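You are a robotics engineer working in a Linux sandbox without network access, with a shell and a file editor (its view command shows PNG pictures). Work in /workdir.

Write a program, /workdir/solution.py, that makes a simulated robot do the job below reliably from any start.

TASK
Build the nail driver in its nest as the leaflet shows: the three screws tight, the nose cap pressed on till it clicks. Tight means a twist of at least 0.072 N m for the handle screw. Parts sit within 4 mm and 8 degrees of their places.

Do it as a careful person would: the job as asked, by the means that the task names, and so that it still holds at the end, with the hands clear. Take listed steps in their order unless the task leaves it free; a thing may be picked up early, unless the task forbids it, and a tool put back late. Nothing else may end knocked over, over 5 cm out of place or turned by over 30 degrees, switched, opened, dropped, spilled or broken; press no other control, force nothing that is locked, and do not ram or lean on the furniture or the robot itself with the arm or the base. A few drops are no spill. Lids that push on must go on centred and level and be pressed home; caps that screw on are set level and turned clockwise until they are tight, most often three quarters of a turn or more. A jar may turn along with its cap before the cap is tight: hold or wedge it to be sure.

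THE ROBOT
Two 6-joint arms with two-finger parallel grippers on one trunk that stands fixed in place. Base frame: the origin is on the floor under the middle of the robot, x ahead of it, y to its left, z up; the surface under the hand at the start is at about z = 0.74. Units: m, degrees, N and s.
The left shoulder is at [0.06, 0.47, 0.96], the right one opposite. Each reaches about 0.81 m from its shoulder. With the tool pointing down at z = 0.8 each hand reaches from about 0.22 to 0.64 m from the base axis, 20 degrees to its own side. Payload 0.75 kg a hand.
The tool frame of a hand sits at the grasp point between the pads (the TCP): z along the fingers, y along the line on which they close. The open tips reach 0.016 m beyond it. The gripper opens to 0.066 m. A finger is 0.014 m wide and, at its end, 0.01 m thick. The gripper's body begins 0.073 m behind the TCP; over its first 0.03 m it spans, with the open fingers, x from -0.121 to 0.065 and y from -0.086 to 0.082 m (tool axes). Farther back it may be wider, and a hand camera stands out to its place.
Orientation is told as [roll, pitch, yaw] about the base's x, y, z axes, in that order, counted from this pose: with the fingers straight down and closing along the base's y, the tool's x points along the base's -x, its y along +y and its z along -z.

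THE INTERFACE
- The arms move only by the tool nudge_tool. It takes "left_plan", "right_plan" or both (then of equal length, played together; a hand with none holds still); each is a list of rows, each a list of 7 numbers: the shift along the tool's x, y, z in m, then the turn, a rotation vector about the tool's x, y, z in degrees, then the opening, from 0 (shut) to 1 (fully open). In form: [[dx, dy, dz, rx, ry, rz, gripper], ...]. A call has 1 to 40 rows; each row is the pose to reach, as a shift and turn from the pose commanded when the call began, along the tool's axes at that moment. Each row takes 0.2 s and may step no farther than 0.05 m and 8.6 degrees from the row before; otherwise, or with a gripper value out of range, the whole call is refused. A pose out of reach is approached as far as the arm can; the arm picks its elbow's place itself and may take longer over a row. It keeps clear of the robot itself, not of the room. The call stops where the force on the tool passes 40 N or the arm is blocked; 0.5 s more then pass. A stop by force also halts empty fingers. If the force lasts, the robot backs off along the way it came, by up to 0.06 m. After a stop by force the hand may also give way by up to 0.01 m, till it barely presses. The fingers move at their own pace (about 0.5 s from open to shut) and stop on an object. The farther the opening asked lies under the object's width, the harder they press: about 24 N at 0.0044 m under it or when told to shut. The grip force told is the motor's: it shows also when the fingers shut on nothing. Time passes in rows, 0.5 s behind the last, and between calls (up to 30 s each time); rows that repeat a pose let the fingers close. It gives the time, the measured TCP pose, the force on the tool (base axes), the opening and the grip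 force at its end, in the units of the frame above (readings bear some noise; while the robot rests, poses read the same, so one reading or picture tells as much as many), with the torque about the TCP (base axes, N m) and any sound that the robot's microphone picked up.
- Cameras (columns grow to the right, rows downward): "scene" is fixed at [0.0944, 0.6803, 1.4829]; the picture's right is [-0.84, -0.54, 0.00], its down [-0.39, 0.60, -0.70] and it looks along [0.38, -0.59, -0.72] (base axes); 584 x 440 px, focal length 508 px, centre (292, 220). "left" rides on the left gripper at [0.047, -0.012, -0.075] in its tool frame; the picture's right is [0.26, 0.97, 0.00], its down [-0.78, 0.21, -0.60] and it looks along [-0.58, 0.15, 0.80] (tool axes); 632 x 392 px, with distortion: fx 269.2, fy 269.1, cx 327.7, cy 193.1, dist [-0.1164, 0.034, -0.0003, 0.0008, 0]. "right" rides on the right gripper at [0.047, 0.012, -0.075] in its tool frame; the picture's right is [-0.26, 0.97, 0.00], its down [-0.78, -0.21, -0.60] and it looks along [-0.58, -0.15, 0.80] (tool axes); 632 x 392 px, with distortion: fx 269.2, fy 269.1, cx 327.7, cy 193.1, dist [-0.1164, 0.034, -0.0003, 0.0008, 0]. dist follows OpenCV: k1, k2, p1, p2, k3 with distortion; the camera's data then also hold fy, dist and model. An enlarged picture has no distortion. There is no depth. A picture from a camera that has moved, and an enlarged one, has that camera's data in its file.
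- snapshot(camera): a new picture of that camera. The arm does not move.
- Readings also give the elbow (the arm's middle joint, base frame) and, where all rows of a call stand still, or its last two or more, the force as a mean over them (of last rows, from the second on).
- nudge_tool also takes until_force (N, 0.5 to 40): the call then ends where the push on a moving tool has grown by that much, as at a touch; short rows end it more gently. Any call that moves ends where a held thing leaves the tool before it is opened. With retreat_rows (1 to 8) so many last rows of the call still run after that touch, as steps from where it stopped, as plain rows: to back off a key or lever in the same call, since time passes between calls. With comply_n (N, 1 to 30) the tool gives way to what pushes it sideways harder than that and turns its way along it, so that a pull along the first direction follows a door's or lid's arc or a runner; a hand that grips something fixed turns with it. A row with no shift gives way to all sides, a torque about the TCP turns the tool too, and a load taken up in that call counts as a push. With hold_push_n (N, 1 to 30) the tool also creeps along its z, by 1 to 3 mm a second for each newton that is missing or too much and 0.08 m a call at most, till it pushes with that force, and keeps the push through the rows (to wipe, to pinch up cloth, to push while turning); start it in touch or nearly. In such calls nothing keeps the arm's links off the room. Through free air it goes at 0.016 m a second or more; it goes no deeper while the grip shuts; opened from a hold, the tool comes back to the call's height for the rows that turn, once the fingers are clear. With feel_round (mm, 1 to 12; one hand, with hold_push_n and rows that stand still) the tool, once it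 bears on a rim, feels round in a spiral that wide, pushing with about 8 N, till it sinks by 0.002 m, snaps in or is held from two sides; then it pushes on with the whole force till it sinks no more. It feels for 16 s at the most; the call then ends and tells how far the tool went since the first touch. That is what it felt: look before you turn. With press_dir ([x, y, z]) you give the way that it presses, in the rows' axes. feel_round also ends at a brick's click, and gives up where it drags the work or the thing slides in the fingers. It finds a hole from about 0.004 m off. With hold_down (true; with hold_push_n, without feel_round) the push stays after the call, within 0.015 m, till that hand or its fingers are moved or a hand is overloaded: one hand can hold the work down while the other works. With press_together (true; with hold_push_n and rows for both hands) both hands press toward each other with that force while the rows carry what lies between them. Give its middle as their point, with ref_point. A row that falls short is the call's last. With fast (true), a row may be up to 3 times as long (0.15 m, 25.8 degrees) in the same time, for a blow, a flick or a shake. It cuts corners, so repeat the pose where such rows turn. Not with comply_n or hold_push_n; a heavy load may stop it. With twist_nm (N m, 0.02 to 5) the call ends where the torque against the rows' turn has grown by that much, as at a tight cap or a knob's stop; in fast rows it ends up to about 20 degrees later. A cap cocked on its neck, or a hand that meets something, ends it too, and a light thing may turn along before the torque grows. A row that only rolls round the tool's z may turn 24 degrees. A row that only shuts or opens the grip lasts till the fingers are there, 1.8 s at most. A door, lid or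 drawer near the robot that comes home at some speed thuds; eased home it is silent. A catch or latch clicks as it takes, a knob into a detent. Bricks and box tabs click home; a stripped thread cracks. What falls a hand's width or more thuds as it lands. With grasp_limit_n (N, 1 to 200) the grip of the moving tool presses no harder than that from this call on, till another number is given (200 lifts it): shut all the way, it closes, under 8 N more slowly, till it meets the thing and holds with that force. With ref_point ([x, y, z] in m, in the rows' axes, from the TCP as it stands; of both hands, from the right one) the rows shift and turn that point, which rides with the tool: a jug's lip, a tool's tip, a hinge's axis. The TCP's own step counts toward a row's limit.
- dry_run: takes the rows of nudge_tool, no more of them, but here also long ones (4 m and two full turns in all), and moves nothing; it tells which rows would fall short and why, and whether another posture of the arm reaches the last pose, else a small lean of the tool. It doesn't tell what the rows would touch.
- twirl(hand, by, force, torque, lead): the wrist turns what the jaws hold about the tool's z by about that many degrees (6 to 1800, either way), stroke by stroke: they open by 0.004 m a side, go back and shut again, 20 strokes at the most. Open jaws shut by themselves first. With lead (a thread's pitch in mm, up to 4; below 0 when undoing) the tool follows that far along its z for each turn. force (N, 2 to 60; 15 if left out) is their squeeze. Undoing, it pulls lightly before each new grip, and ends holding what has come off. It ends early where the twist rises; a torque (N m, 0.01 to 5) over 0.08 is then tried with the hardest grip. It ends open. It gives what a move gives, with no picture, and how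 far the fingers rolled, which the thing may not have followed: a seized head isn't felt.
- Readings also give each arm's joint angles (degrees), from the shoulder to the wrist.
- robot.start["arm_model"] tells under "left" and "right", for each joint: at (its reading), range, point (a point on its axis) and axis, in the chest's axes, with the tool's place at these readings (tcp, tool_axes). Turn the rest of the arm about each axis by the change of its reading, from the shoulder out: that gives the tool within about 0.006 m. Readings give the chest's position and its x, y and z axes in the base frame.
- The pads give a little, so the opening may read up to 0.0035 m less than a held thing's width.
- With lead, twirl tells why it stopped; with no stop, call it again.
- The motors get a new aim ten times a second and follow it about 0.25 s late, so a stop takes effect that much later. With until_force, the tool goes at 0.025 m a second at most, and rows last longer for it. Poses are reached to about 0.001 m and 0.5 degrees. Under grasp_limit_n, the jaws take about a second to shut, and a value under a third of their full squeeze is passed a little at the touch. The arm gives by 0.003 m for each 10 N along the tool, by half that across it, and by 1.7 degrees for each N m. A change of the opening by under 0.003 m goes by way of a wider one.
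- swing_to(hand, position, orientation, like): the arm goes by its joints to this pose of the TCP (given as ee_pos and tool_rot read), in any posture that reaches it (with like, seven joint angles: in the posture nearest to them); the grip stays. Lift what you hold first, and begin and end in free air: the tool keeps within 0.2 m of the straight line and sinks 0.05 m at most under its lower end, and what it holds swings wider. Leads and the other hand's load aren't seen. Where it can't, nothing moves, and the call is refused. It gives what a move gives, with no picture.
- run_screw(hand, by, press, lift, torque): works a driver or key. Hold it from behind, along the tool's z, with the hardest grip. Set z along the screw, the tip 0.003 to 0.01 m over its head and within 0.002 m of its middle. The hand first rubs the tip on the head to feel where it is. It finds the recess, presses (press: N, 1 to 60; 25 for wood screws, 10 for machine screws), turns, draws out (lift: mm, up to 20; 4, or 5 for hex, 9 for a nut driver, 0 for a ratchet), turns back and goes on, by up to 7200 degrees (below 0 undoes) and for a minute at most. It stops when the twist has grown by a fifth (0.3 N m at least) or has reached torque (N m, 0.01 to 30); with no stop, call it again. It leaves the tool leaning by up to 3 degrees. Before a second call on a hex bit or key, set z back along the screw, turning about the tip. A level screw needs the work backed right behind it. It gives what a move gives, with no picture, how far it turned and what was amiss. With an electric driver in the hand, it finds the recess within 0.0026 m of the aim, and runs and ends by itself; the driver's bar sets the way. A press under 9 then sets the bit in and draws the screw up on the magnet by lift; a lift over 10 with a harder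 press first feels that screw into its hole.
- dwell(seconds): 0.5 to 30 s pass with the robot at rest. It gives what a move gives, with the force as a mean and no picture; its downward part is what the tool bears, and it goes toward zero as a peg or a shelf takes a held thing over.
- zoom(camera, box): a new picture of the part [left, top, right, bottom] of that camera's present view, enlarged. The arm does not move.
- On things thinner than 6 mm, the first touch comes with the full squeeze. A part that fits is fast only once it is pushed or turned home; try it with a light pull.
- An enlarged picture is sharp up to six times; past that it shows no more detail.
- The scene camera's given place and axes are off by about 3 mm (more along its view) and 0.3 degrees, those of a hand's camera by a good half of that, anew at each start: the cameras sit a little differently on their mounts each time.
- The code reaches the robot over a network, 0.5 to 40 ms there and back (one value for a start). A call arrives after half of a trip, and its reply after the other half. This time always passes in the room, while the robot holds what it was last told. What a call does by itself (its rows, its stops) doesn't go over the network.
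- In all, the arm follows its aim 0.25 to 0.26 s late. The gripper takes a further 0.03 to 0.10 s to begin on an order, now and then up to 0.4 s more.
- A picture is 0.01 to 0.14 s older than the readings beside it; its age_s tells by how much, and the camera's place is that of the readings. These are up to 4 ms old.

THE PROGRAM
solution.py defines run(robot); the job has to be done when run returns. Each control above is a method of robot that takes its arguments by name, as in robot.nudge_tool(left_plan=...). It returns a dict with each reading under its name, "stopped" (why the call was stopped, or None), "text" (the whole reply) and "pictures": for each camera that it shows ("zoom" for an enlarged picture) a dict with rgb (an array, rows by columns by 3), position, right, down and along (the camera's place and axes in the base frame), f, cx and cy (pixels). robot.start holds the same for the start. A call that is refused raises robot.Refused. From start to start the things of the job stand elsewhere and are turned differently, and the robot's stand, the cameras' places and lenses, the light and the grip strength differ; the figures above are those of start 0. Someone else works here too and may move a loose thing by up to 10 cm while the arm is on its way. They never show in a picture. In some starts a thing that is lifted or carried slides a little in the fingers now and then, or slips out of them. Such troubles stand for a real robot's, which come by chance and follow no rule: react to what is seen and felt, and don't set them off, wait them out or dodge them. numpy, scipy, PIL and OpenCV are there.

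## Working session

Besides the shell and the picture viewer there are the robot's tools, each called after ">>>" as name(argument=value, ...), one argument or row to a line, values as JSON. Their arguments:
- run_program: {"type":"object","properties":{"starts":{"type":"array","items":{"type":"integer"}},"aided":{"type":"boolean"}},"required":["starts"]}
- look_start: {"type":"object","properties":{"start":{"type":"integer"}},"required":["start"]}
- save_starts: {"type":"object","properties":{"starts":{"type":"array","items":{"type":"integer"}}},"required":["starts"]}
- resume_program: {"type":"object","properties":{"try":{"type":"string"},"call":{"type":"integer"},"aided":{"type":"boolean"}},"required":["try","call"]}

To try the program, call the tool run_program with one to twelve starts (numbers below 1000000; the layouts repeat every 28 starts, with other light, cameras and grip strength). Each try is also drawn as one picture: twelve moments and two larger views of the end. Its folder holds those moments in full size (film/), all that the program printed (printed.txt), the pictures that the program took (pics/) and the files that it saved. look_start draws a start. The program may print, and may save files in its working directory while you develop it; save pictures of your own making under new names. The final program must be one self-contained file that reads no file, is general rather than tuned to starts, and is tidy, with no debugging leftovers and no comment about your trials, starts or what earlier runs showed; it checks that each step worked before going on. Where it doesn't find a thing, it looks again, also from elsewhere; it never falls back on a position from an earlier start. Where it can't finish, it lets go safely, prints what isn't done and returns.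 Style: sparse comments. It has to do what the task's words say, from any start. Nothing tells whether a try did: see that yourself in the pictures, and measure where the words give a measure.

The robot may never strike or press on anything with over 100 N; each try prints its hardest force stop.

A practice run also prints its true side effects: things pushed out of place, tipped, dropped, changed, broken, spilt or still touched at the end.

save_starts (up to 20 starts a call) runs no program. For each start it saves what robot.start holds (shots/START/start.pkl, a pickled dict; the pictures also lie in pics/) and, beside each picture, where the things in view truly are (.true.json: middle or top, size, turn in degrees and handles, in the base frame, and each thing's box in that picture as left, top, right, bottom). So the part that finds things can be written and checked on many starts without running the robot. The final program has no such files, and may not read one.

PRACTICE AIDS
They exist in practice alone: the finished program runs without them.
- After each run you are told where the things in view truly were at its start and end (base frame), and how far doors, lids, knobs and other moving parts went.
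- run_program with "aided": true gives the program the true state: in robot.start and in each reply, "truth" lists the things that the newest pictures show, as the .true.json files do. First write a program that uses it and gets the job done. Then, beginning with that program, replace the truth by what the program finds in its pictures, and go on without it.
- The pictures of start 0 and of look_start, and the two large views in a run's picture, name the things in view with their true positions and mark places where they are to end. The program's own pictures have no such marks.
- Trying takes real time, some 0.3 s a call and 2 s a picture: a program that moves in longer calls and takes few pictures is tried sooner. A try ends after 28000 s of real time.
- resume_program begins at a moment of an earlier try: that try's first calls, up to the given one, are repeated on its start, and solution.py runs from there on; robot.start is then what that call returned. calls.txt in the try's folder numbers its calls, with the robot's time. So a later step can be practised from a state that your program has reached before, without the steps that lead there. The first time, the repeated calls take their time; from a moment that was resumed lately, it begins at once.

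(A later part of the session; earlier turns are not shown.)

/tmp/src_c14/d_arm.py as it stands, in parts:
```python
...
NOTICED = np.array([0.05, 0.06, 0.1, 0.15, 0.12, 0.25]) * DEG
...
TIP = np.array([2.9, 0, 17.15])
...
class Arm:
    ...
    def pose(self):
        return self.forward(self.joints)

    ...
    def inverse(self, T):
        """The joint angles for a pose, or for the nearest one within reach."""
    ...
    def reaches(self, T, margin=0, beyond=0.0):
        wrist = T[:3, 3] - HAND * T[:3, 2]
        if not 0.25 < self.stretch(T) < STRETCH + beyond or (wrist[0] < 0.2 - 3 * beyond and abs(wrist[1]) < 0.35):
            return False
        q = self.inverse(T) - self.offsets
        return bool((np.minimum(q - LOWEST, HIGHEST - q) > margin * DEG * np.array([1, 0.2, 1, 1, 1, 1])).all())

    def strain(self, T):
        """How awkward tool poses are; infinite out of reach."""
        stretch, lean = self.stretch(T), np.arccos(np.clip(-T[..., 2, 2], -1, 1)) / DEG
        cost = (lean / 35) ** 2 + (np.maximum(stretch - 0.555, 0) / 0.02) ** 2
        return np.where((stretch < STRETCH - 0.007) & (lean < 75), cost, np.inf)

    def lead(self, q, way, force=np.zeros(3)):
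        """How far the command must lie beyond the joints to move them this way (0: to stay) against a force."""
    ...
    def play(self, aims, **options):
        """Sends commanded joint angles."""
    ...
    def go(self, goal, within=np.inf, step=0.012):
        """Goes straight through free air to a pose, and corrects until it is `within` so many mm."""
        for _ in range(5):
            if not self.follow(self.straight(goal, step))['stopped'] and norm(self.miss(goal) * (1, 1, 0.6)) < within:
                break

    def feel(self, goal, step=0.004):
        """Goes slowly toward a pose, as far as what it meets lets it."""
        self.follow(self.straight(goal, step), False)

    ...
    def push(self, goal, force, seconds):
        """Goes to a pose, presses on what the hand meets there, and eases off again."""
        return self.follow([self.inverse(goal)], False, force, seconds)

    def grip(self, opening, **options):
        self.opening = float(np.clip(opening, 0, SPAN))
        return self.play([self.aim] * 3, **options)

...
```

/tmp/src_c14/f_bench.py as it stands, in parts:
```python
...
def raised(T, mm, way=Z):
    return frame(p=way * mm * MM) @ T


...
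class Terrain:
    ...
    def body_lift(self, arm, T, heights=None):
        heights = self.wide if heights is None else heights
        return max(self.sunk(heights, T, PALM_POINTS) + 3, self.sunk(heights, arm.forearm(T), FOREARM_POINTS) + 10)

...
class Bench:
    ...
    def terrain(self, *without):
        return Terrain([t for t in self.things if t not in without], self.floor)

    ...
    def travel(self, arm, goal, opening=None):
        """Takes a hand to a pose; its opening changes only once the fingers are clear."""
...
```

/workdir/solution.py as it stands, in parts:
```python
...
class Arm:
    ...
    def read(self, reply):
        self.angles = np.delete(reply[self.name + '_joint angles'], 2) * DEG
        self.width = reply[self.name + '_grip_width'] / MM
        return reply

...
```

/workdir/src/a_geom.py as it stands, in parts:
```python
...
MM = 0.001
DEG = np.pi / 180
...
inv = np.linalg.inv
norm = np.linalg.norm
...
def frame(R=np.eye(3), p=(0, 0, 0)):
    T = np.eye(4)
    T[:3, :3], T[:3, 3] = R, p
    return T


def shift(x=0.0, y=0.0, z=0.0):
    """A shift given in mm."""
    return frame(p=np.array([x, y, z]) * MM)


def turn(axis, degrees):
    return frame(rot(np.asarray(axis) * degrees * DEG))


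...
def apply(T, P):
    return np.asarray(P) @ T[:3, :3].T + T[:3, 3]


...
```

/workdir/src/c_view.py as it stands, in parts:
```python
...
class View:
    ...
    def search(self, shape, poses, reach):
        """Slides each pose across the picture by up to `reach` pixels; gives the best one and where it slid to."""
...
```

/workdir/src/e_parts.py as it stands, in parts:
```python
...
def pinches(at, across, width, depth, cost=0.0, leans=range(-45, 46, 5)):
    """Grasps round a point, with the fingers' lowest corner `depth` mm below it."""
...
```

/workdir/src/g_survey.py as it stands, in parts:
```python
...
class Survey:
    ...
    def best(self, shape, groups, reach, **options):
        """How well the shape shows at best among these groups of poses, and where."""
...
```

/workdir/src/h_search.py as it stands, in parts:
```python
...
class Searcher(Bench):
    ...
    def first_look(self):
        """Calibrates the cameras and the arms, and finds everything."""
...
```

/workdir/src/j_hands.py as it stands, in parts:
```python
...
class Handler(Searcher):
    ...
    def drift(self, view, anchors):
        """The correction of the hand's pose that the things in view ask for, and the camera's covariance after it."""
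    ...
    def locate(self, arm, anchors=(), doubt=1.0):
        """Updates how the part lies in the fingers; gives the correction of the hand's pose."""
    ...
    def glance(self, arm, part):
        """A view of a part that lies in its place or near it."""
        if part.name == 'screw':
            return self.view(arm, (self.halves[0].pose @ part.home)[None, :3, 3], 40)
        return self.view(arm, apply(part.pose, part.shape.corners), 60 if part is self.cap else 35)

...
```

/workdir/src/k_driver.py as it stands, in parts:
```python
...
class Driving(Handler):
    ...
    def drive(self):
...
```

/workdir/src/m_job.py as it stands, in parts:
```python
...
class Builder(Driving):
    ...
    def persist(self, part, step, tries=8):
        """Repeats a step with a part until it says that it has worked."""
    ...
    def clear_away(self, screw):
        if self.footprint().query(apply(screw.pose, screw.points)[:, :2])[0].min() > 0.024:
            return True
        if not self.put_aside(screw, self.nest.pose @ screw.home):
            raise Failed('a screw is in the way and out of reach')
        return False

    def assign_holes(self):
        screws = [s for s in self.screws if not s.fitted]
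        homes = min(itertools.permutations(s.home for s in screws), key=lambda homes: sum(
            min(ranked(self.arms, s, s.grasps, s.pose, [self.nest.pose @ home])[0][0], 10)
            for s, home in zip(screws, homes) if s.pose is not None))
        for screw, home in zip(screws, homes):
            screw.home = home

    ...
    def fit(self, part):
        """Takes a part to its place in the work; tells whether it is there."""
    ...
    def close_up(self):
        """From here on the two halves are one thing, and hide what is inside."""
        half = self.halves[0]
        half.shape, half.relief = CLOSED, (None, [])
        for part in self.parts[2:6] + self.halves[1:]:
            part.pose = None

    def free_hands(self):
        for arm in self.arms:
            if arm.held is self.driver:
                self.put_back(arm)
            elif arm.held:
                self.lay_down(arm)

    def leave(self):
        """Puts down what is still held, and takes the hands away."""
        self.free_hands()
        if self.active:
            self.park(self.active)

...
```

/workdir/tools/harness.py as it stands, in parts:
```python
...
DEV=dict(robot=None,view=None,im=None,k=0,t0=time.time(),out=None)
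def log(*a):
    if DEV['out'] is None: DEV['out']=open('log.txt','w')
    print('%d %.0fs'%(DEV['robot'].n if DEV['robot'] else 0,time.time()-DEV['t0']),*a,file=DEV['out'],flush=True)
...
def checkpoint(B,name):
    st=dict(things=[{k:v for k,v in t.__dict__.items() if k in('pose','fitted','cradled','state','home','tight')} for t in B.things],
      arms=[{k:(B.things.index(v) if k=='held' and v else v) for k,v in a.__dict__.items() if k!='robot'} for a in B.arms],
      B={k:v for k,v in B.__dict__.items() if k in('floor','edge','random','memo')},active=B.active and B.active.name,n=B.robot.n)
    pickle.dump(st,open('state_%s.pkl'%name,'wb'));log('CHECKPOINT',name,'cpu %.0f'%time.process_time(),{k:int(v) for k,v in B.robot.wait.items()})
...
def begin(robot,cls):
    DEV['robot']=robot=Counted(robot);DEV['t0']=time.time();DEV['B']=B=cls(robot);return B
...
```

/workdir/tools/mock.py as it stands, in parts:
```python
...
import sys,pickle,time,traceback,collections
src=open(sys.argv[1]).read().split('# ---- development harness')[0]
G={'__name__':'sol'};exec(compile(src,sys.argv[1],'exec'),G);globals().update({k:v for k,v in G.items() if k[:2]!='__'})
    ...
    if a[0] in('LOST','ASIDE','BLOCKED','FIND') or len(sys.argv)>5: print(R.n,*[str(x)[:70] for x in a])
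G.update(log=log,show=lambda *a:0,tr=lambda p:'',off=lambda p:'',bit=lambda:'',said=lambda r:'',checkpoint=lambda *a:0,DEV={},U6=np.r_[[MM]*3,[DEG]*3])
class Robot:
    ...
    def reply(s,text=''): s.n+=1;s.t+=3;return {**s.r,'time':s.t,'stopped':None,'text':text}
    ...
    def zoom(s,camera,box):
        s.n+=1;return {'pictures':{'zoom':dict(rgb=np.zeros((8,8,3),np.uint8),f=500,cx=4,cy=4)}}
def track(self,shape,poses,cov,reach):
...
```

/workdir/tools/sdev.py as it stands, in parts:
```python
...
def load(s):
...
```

```bash
cd /workdir
cat > tools/main_exp.py <<'E'
def now():
    DEV['robot'].zoom(camera='right',box=[0,0,632,392]);T=DEV['robot'].truth
    return next((t for t in T if 'shaft' in t['name']),None),[t for t in T if t['name']=='handle screw']
class Exp(Builder):
    k=0
    def state(self,arm,seat):
        DEV['robot'].zoom(camera=arm.name,box=[0,0,632,392]);T=DEV['robot'].truth
        sh=next((t for t in T if 'shaft' in t['name']),None);S=[t for t in T if t['name']=='handle screw']
        el=next((t for t in T if t['name'].startswith('electric cross screwdriver') and 'centre' in t and 'shaft' not in t['name']),None)
        s=min(S,key=lambda t:norm(np.array(t['centre'])-seat[:3,3])) if S else None
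        return sh,s,el
    def note(self,tag,arm,seat,tool,reply):
        sh,s,el=self.state(arm,seat)
        if not sh or not s: log(tag,'no truth');return 0
        t,y=sh['now'],s['yaw']
        if self.last:
            d=self.last[0]-t;k=(self.last[1]-y+10)%360-10
            while k+360<d+15 and self.tot+k+360<2350 and self.tot<2150: k+=360
            ph=(self.last[0]-self.last[1]-self.ph0+45)%90-45
            self.tot+=k
            if 100<self.tot<2190 and k>50: self.ph0=t-y
            log(tag,'ph %d shaft %d screw +%d = %d'%(ph,d,k,self.tot),'CLICK' if 'click' in reply['text'] else '',reply['stopped'] or '','miss',arm.miss(tool).round(1),'B',((np.array(sh['pivot'])-s['centre'])/MM).round(0),'ax',sh['axis'][:2],'body z',el and el['centre'][2])
        self.last=t,y
    def jab(self,arm,goal,force,rows):
        q=arm.inverse(goal);way=np.where(abs(q-arm.joints)>NOTICED,np.sign(q-arm.joints),0)
        return arm.play(np.array([q+arm.lead(q,way,-force*Z)]*rows+[q+arm.lead(q,np.zeros(6))]*2)-arm.offsets)
    def run_down(self,arm,seat,height,anchors):
        self.last,self.tot,self.ph0=None,0,0
        tool,aside=arm.pose,np.zeros(2);self.note('start',arm,seat,tool,None)
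        def goal(d=1.5): return frame(tool[:3,:3],np.r_[tool[:2,3]+aside,arm.pose[2,3]-d*MM])
        def correct():
            miss=(apply(tool,TIP*MM)-apply(arm.pose,TIP*MM))[:2]
            aside[:]+=0.4*miss*max(1-MM/(norm(miss)+1e-9),0)
            return norm(miss)<9*MM
        hard=PLAN[DEV['start']][self.k]
        for n in range(9):
            F=7 if self.tot<1300 else hard
            before=self.tot
            self.note('press %d'%F,arm,seat,tool,arm.push(goal(),-F*Z,1.0 if F==7 else 1.2))
            if not correct() or (n==1 and self.tot<50): return False
            if self.tot>2195 or (n>3 and self.tot-before<15): break
        if self.k:
            trials=[(12,2),(16,2),(20,1),(16,1),(20,2),(25,1)]*4
            for F,rows in trials:
                self.note('jab %d x%d'%(F,rows),arm,seat,tool,self.jab(arm,goal(),F,rows))
                if not correct() or arm.miss(tool)[2]>height+(9 if self.k==1 else 13): break
        self.k+=1;self.locate(arm,anchors,2);log('held',*DEV['held'])
        return True
    def fingers(self,screw):
        seat=self.halves[0].pose@screw.home;terrain=self.terrain(screw)
        grasps=pinches((0,0,0.5),Y,9,0,0,[0]);best=None
        for arm in self.arms:
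            for g in grasps:
                for sp in screw.spins[::3]:
                    T=seat@sp@g.pose@shift(1.5)
                    if all(arm.reaches(T@turn(Z,a),6) for a in (-150,-75,0,50)) and all(terrain.body_lift(arm,T@turn(Z,a))<0 for a in range(-150,51,25)):
                        c=float(arm.strain(T))+abs(arm.inverse(T)[5])*.1
                        if not best or c<best[0]: best=c,arm,T
        if not best: return log('no finger pose')
        _,arm,T=best
        self.travel(arm,raised(T,35),20)
        view=self.glance(arm,screw);drift=self.drift(view,[self.nest,self.halves[0]])[0];T=inv(drift)@T
        def roll(tag,step,n):
            for _ in range(n):
                a=arm.aim+np.r_[0,0,0,0,0,arm.side*step*DEG]
                r=arm.play([a]*3)
                s=self.state(arm,seat)[1]
                log(tag,'roll %.1f'%(arm.side*arm.angles[5]/DEG),'lag %.2f'%(arm.side*(arm.aim-arm.angles)[5]/DEG),'M %.3f'%(np.array(r[arm.name+'_moment'])@arm.pose[:3,2]),'w %.1f'%arm.width,r[arm.name+'_finger_force'],'yaw',s and s['yaw'],r['stopped'] or '')
        arm.go(raised(T,16),1.0);roll('air+',4,6);roll('air-',-4,6)
        arm.go(raised(T,6),0.8);arm.grip(14);arm.feel(raised(T,-3),0.003);log('touch',arm.miss(T));arm.grip(0);log('width',arm.width)
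        if arm.width>5:
            roll('tighten',4,10);roll('loosen',-9,14);roll('tighten',7,20)
        arm.grip(18);arm.go(raised(arm.pose,35))
    def build(self):
        self.first_look()
        self.assign_holes()
        for screw in self.screws: self.persist(screw,lambda:self.clear_away(screw))
        for part in self.parts[:8]:
            if part in self.parts[1:7]: part.fitted=True;continue
            self.persist(part,lambda:part.fitted or self.fit(part))
        self.close_up()
        for screw in self.screws:
            self.assign_holes();self.persist(screw,lambda:screw.fitted or self.fit(screw))
        checkpoint(self,'driver')
        try: self.drive()
        except Failed: log(traceback.format_exc())
        try: self.free_hands()
        except Failed: log(traceback.format_exc())
        checkpoint(self,'driven')
        for screw in self.screws[:2]:
            try: self.fingers(screw)
            except Failed: log(traceback.format_exc())
PLAN={}
def run(robot):
    cv2.setNumThreads(1)
    B=begin(robot,Exp)
    import re
    DEV['start']=k=int(re.search(r'start(\d+)',os.getcwd())[1]);PLAN[k]=(7,13,17) if k<230 else (7,16,12)
    try: B.build()
    except Abort: log('ABORT');return
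    except Exception: log(traceback.format_exc())
    B.leave()
E
for d in runs/04[23]_*; do echo $d $(( ${d##*start} % 28 )) $(grep -c ASIDE $d/log.txt) $(grep "CHECKPOINT \(looked\|pegged_half\|screw0\|driver\|cap\) " $d/log.txt | cut -d' ' -f1 | tr '\n' ' '); done
python3 - <<'E'
import json,glob
for s in range(28):
    for f in glob.glob('/workdir/shots/%d/pics/000_scene.true.json'%s):
        d=json.load(open(f));d=d if isinstance(d,list) else d.get('things',d)
        print(s,[t['centre'][:2] for t in d if 'nest' in t['name']],end='; ')
E
```

```text
runs/042_start196 0 2 102 152 581 749 928
runs/042_start197 1 3 101 169 616 945
runs/042_start198 2 1 97 121
runs/042_start200 4 1 99 120 408 506 676
runs/042_start201 5 0
runs/042_start204 8 3 99 140 476 595 808
runs/042_start205 9 2 136 177 525 616 741
runs/042_start208 12 1 99 118 438 523 707
runs/042_start212 16 1 127 201 559 655 818
runs/042_start214 18 0
runs/042_start217 21 0
runs/042_start218 22 0
runs/043_start226 2 1 97 120 382 602 853
runs/043_start229 5 2 105 148 483 596 739
runs/043_start238 14 2 99 138 468 552 721
runs/043_start239 15 2 99 99 460 593 782
runs/043_start241 17 3 99 160 496 595 784
runs/043_start242 18 1 99 99 438 525 696
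runs/043_start245 21 8 101 101 588 810 1018
runs/043_start246 22 1 99 126 533 631 889
runs/043_start247 23 1 100 121 481 619 760
runs/043_start251 27 0 99 99 436 528 693
0 []; 1 []; 2 []; 3 []; 4 []; 5 []; 6 []; 7 []; 8 []; 9 []; 10 []; 11 []; 12 []; 13 []; 14 []; 15 []; 16 []; 17 []; 18 []; 19 []; 20 []; 21 []; 22 []; 23 []; 24 []; 25 []; 26 []; 27 []; 
```

```bash
cd /workdir; cat tools/build.sh; tools/build.sh tools/harness.py tools/main_exp.py; python3 tools/lint.py solution.py; cat > /tmp/t_exp.py <<'E'
import sys,pickle,os
os.makedirs('/tmp/x_start226',exist_ok=True);os.chdir('/tmp/x_start226')
src=open('/workdir/tools/mock.py').read().replace(".split('# ---- development harness')[0]","").replace("G.update(log=log,show=lambda *a:0,tr=lambda p:'',off=lambda p:'',bit=lambda:'',said=lambda r:'',checkpoint=lambda *a:0,DEV={},","G.update(log=log,show=lambda *a:0,tr=lambda p:'',off=lambda p:'',bit=lambda:'',said=lambda r:'',checkpoint=lambda *a:0,")
src=src.replace("return {'pictures':{'zoom'","return {'truth':[dict(name='x shaft',now=-s.n*200,pivot=[0,0,0],axis=[0,0,1]),dict(name='handle screw',yaw=-s.n*200%360,centre=[0,0,0])],'pictures':{'zoom'")
exec(src)
E
for s in 226 251; do timeout 280 python3 /tmp/t_exp.py /workdir/solution.py /workdir/runs/043_start$s/state_looked.pkl 0 0 v > /tmp/o$s.txt 2>&1 & done; wait; grep -n "Trace\|Error\|no finger" /tmp/o226.txt /tmp/o251.txt; grep "press\|jab" /tmp/o226.txt | head -12 | cut -c1-200; tail -4 /tmp/o226.txt /tmp/o251.txt | cut -c1-400
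```

```text
#!/bin/sh
cd /workdir; cat src/[a-y]_*.py "$@" > solution.py; python3 -m py_compile solution.py
undefined set()
self attrs set()
unused {'restore', '_', 'undone', '__getattr__', 'run', 'final', 'now'}
180 press 7 ph 0 shaft 400 screw +400 = 400   miss [ 0.2 -0.1  1.7] B [0. 0. 0.] ax [0, 0] body z None
182 press 7 ph 0 shaft 400 screw +400 = 800   miss [ 0.1 -0.8  2.4] B [0. 0. 0.] ax [0, 0] body z None
184 press 7 ph 0 shaft 400 screw +400 = 1200   miss [ 0.4 -0.1  4.3] B [0. 0. 0.] ax [0, 0] body z None
186 press 7 ph 0 shaft 400 screw +400 = 1600   miss [-0.7  0.3  5.6] B [0. 0. 0.] ax [0, 0] body z None
188 press 7 ph 0 shaft 400 screw +400 = 2000   miss [0.  0.  7.2] B [0. 0. 0.] ax [0, 0] body z None
190 press 7 ph 0 shaft 400 screw +40 = 2040   miss [-0.1  0.2  9. ] B [0. 0. 0.] ax [0, 0] body z None
192 press 7 ph 0 shaft 400 screw +40 = 2080   miss [-0.3  0.7 10.6] B [0. 0. 0.] ax [0, 0] body z None
194 press 7 ph 0 shaft 400 screw +40 = 2120   miss [-0.1 -0.6 11.8] B [0. 0. 0.] ax [0, 0] body z None
196 press 7 ph 0 shaft 400 screw +40 = 2160   miss [ 0.1  0.5 14.1] B [0. 0. 0.] ax [0, 0] body z None
229 press 7 ph 0 shaft 400 screw +400 = 400   miss [ 0.1 -0.4  0.9] B [0. 0. 0.] ax [0, 0] body z None
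231 press 7 ph 0 shaft 400 screw +400 = 800   miss [ 0.1 -0.2  2.2] B [0. 0. 0.] ax [0, 0] body z None
233 press 7 ph 0 shaft 400 screw +400 = 1200   miss [0.3 0.2 3.8] B [0. 0. 0.] ax [0, 0] body z Nonetail: option used in invalid context -- 4
```

```bash
cd /workdir; for s in 226 251; do grep -c tighten /tmp/o$s.txt; tail -n 2 /tmp/o$s.txt | cut -c1-500; done
```

```text
61
562 tighten roll 54.9 lag 0.07 M 0.030 w 40.0 0.1 yaw 280 
calls 565 36s {'stopover': 1, 'ASIDE': 1, 'sight': 7, 'pick': 7, 'set': 1, 'TRUTH': 6, 'FIND': 1, 'PLAN': 5, 'lifted': 3, 'over': 5, 'align': 13, 'step': 9, 'arrived': 5, 'check': 2, 'rise': 9, 'aim': 6, 'peck': 6, 'press': 27, 'held': 3, 'jab': 6, 'put': 2, 'air+': 12, 'air-': 12, 'touch': 2, 'width': 2, 'tighten': 60, 'loosen': 28}
61
511 tighten roll -152.4 lag 360.00 M 0.030 w 40.0 0.1 yaw 40 
calls 515 30s {'PLAN': 5, 'sight': 6, 'pick': 6, 'lifted': 3, 'over': 5, 'align': 8, 'step': 9, 'arrived': 5, 'check': 2, 'TRUTH': 5, 'rise': 9, 'aim': 3, 'peck': 3, 'press': 27, 'held': 3, 'jab': 6, 'put': 2, 'air+': 12, 'air-': 12, 'touch': 2, 'width': 2, 'tighten': 60, 'loosen': 28}
```

>>> run_program(
  starts=[226,251,238],
  aided=true,
)

```text
start 226: the program ran to its end; ended at 833 s after 475 calls; force stops 0; side effects: none; picture: runs/044_start226/film.png
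truly, at the start (base frame, m): pegged handle half middle [0.342, 0.15, 0.751], turned -94.0 degrees; collared nail tube middle [0.541, -0.202, 0.762], turned -17.0 degrees; brass ram middle [0.497, -0.145, 0.757], turned -17.0 degrees; ram spring middle [0.475, -0.216, 0.757], turned -17.0 degrees; nylon buffer middle [0.458, -0.269, 0.759], turned -17.0 degrees; button spring middle [0.445, -0.312, 0.752], turned -17.0 degrees; drilled handle half middle [0.508, 0.093, 0.749], turned -105.0 degrees; handle screw middle [0.334, -0.094, 0.76], turned -95.0 degrees; handle screw middle [0.303, -0.22, 0.754], turned 96.0 degrees; handle screw middle [0.353, -0.034, 0.76], turned 18.0 degrees; chrome nose cap middle [0.504, -0.321, 0.759], turned -17.0 degrees; electric cross screwdriver middle [0.397, -0.429, 0.899], turned -100.0 degrees; cross screwdriver middle [0.485, -0.445, 0.837], turned -100.0 degrees; way bar (green end pushed in: it drives in; red: o middle [0.392, -0.428, 0.848], slid to 0.005 (shut -0.005, open 0.005); screwdriver block middle [0.442, -0.437, 0.775], turned -100.0 degrees; screw stand middle [0.312, -0.335, 0.751], turned -90.0 degrees
truly, at the end (base frame, m): pegged handle half middle [0.369, -0.061, 0.757], turned -90.0 degrees; collared nail tube middle [0.541, -0.202, 0.762], turned -17.0 degrees; brass ram middle [0.497, -0.145, 0.757], turned -17.0 degrees; ram spring middle [0.475, -0.216, 0.757], turned -17.0 degrees; nylon buffer middle [0.458, -0.269, 0.759], turned -17.0 degrees; release button middle [0.547, 0.256, 0.747], turned 104.0 degrees; button spring middle [0.445, -0.312, 0.752], turned -17.0 degrees; drilled handle half middle [0.369, -0.061, 0.771], turned -90.0 degrees; handle screw middle [0.317, -0.011,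 0.769], turned 90.0 degrees; handle screw middle [0.384, -0.118, 0.769], turned -175.0 degrees; chrome nose cap middle [0.504, -0.321, 0.759], turned -17.0 degrees; electric cross screwdriver middle [0.4, -0.424, 0.899], turned -102.0 degrees; way bar (green end pushed in: it drives in; red: o middle [0.395, -0.424, 0.848], slid to 0.005 (shut -0.005, open 0.005); cross screwdriver middle [0.488, -0.445, 0.837], turned -102.0 degrees; electric cross screwdriver shaft middle [0.401, -0.427, 0.795], turned to -10429.6 degrees (shut 0.0, open 360.0); striker stand middle [0.392, 0.53, 0.76], turned -90.0 degrees
truly, parts that move: way bar (green end pushed in: it drives in; red: o slides from -5 (shut) to 5 (open) mm: 5 at the start, 5 to 5 on the way, 5 at the end; electric cross screwdriver shaft turns from 0 (shut) to 360 (open) degrees: -0 at the start, -0 to -0 on the way, -0 at the end; electric cross screwdriver shaft turns from 0 (shut) to 360 (open) degrees: -0 at the start, -0 to -0 on the way, -0 at the end; electric cross screwdriver shaft turns from 0 (shut) to 360 (open) degrees: -0 at the start, -0 to -0 on the way, -0 at the end; electric cross screwdriver shaft turns from 0 (shut) to 360 (open) degrees: -0 at the start, -0 to -0 on the way, -0 at the end; electric cross screwdriver shaft turns from 0 (shut) to 360 (open) degrees: -0 at the start, -0 to -0 on the way, -0 at the end; electric cross screwdriver shaft turns from 0 (shut) to 360 (open) degrees: -0 at the start, -0 to -0 on the way, -0 at the end; electric cross screwdriver shaft turns from 0 (shut) to 360 (open) degrees: -0 at the start, -0 to -0 on the way, -0 at the end

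start 251: the program ran to its end; ended at 1019 s after 756 calls; force stops 0; side effects: none; picture: runs/044_start251/film.png
truly, at the start (base frame, m): pegged handle half middle [0.358, 0.111, 0.751], turned -147.0 degrees; collared nail tube middle [0.611, -0.252, 0.762], turned -8.0 degrees; brass ram middle [0.559, -0.203, 0.757], turned -8.0 degrees; ram spring middle [0.548, -0.277, 0.757], turned -8.0 degrees; nylon buffer middle [0.54, -0.331, 0.759], turned -8.0 degrees; release button middle [0.43, -0.373, 0.747], turned -139.0 degrees; button spring middle [0.534, -0.376, 0.752], turned -8.0 degrees; drilled handle half middle [0.576, 0.002, 0.749], turned 178.0 degrees; handle screw middle [0.649, -0.102, 0.754], turned -127.0 degrees; handle screw middle [0.373, -0.286, 0.754], turned -98.0 degrees; handle screw middle [0.298, -0.097, 0.754], turned -17.0 degrees; chrome nose cap middle [0.594, -0.375, 0.759], turned -8.0 degrees; electric cross screwdriver middle [0.527, -0.469, 0.899], turned -92.0 degrees; way bar (green end pushed in: it drives in; red: o middle [0.522, -0.469, 0.848], slid to 0.005 (shut -0.005, open 0.005); cross screwdriver middle [0.617, -0.472, 0.837], turned -92.0 degrees; electric cross screwdriver shaft middle [0.528, -0.469, 0.795], turned to -0.0 degrees (shut 0.0, open 360.0)
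truly, at the end (base frame, m): pegged handle half middle [0.42, -0.11, 0.757], turned -90.0 degrees; collared nail tube middle [0.611, -0.252, 0.762], turned -8.0 degrees; brass ram middle [0.559, -0.203, 0.757], turned -8.0 degrees; ram spring middle [0.548, -0.277, 0.757], turned -8.0 degrees; nylon buffer middle [0.54, -0.331, 0.759], turned -8.0 degrees; release button middle [0.43, -0.373, 0.747], turned -139.0 degrees; drilled handle half middle [0.42, -0.11, 0.771], turned -90.0 degrees; handle screw middle [0.457, -0.044, 0.769], turned 85.0 degrees; handle screw middle [0.434, -0.167, 0.769], turned 101.0 degrees; handle screw middle [0.369, -0.059, 0.769], turned 122.0 degrees; chrome nose cap middle [0.594, -0.375, 0.759], turned -8.0 degrees; electric cross screwdriver middle [0.527, -0.467, 0.899], turned -92.0 degrees; way bar (green end pushed in: it drives in; red: o middle [0.522, -0.468, 0.848], slid to 0.005 (shut -0.005, open 0.005); screw stand middle [0.362, -0.385, 0.751], turned -90.0 degrees; cross screwdriver middle [0.617, -0.472, 0.837], turned -92.0 degrees; pillar spacer middle [0.372, -0.68, 0.755], turned -90.0 degrees
truly, parts that move: way bar (green end pushed in: it drives in; red: o slides from -5 (shut) to 5 (open) mm: 5 at the start, 5 to 5 on the way, 5 at the end; electric cross screwdriver shaft turns from 0 (shut) to 360 (open) degrees: -0 at the start, -14195.6 to -0 on the way, -14195.6 at the end; electric cross screwdriver shaft turns from 0 (shut) to 360 (open) degrees: -0 at the start, -0 to -0 on the way, -0 at the end; electric cross screwdriver shaft turns from 0 (shut) to 360 (open) degrees: -0 at the start, -0 to -0 on the way, -0 at the end; electric cross screwdriver shaft turns from 0 (shut) to 360 (open)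 degrees: -0 at the start, -0 to -0 on the way, -0 at the end; electric cross screwdriver shaft turns from 0 (shut) to 360 (open) degrees: -0 at the start, -0 to -0 on the way, -0 at the end; electric cross screwdriver shaft turns from 0 (shut) to 360 (open) degrees: -0 at the start, -0 to -0 on the way, -0 at the end; electric cross screwdriver shaft turns from 0 (shut) to 360 (open) degrees: -0 at the start, -0 to -0 on the way, -0 at the end

start 238: the program ran to its end; ended at 1097 s after 785 calls; force stops 0; side effects: none; picture: runs/044_start238/film.png
truly, at the start (base frame, m): pegged handle half middle [0.355, 0.141, 0.751], turned -96.0 degrees; collared nail tube middle [0.567, -0.172, 0.762], turned 6.0 degrees; brass ram middle [0.504, -0.138, 0.757], turned 6.0 degrees; ram spring middle [0.512, -0.212, 0.757], turned 6.0 degrees; nylon buffer middle [0.518, -0.266, 0.759], turned 6.0 degrees; release button middle [0.437, 0.265, 0.747], turned 95.0 degrees; button spring middle [0.522, -0.311, 0.752], turned 6.0 degrees; drilled handle half middle [0.541, 0.108, 0.749], turned -68.0 degrees; handle screw middle [0.38, -0.254, 0.754], turned -77.0 degrees; handle screw middle [0.385, -0.011, 0.76], turned 4.0 degrees; chrome nose cap middle [0.581, -0.296, 0.759], turned 6.0 degrees; electric cross screwdriver middle [0.472, -0.447, 0.899], turned -83.0 degrees; way bar (green end pushed in: it drives in; red: o middle [0.468, -0.447, 0.848], slid to 0.005 (shut -0.005, open 0.005); cross screwdriver middle [0.561, -0.436, 0.837], turned -83.0 degrees; screwdriver block middle [0.518, -0.441, 0.775], turned -83.0 degrees; screw stand middle [0.312, -0.335, 0.751], turned -90.0 degrees
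truly, at the end (base frame, m): pegged handle half middle [0.37, -0.06, 0.757], turned -91.0 degrees; collared nail tube middle [0.567, -0.172, 0.762], turned 6.0 degrees; brass ram middle [0.504, -0.138, 0.757], turned 6.0 degrees; ram spring middle [0.512, -0.212, 0.757], turned 6.0 degrees; nylon buffer middle [0.518, -0.266, 0.759], turned 6.0 degrees; release button middle [0.437, 0.265, 0.747], turned 95.0 degrees; button spring middle [0.522, -0.311, 0.752], turned 6.0 degrees; drilled handle half middle [0.37, -0.06, 0.771], turned -91.0 degrees; handle screw middle [0.319, -0.009, 0.769], turned -82.0 degrees; handle screw middle [0.383, -0.117, 0.769], turned -70.0 degrees; handle screw middle [0.407, 0.006, 0.769], turned 84.0 degrees; chrome nose cap middle [0.581, -0.296, 0.759], turned 6.0 degrees; electric cross screwdriver middle [0.47, -0.446, 0.899], turned -82.0 degrees; way bar (green end pushed in: it drives in; red: o middle [0.467, -0.447, 0.848], slid to 0.005 (shut -0.005, open 0.005); cross screwdriver middle [0.561, -0.436, 0.837], turned -83.0 degrees; striker stand middle [0.392, 0.53, 0.76], turned -90.0 degrees
truly, parts that move: way bar (green end pushed in: it drives in; red: o slides from -5 (shut) to 5 (open) mm: 5 at the start, 5 to 5 on the way, 5 at the end; electric cross screwdriver shaft turns from 0 (shut) to 360 (open) degrees: 0 at the start, 0 to 0 on the way, 0 at the end; electric cross screwdriver shaft turns from 0 (shut) to 360 (open) degrees: 0 at the start, 0 to 0 on the way, 0 at the end; electric cross screwdriver shaft turns from 0 (shut) to 360 (open) degrees: 0 at the start, 0 to 0 on the way, 0 at the end; electric cross screwdriver shaft turns from 0 (shut) to 360 (open) degrees: 0 at the start, 0 to 0 on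 the way, 0 at the end; electric cross screwdriver shaft turns from 0 (shut) to 360 (open) degrees: 0 at the start, 0 to 0 on the way, 0 at the end; electric cross screwdriver shaft turns from 0 (shut) to 360 (open) degrees: 0 at the start, 0 to 0 on the way, 0 at the end; electric cross screwdriver shaft turns from 0 (shut) to 360 (open) degrees: 0 at the start, 0 to 0 on the way, 0 at the end
```

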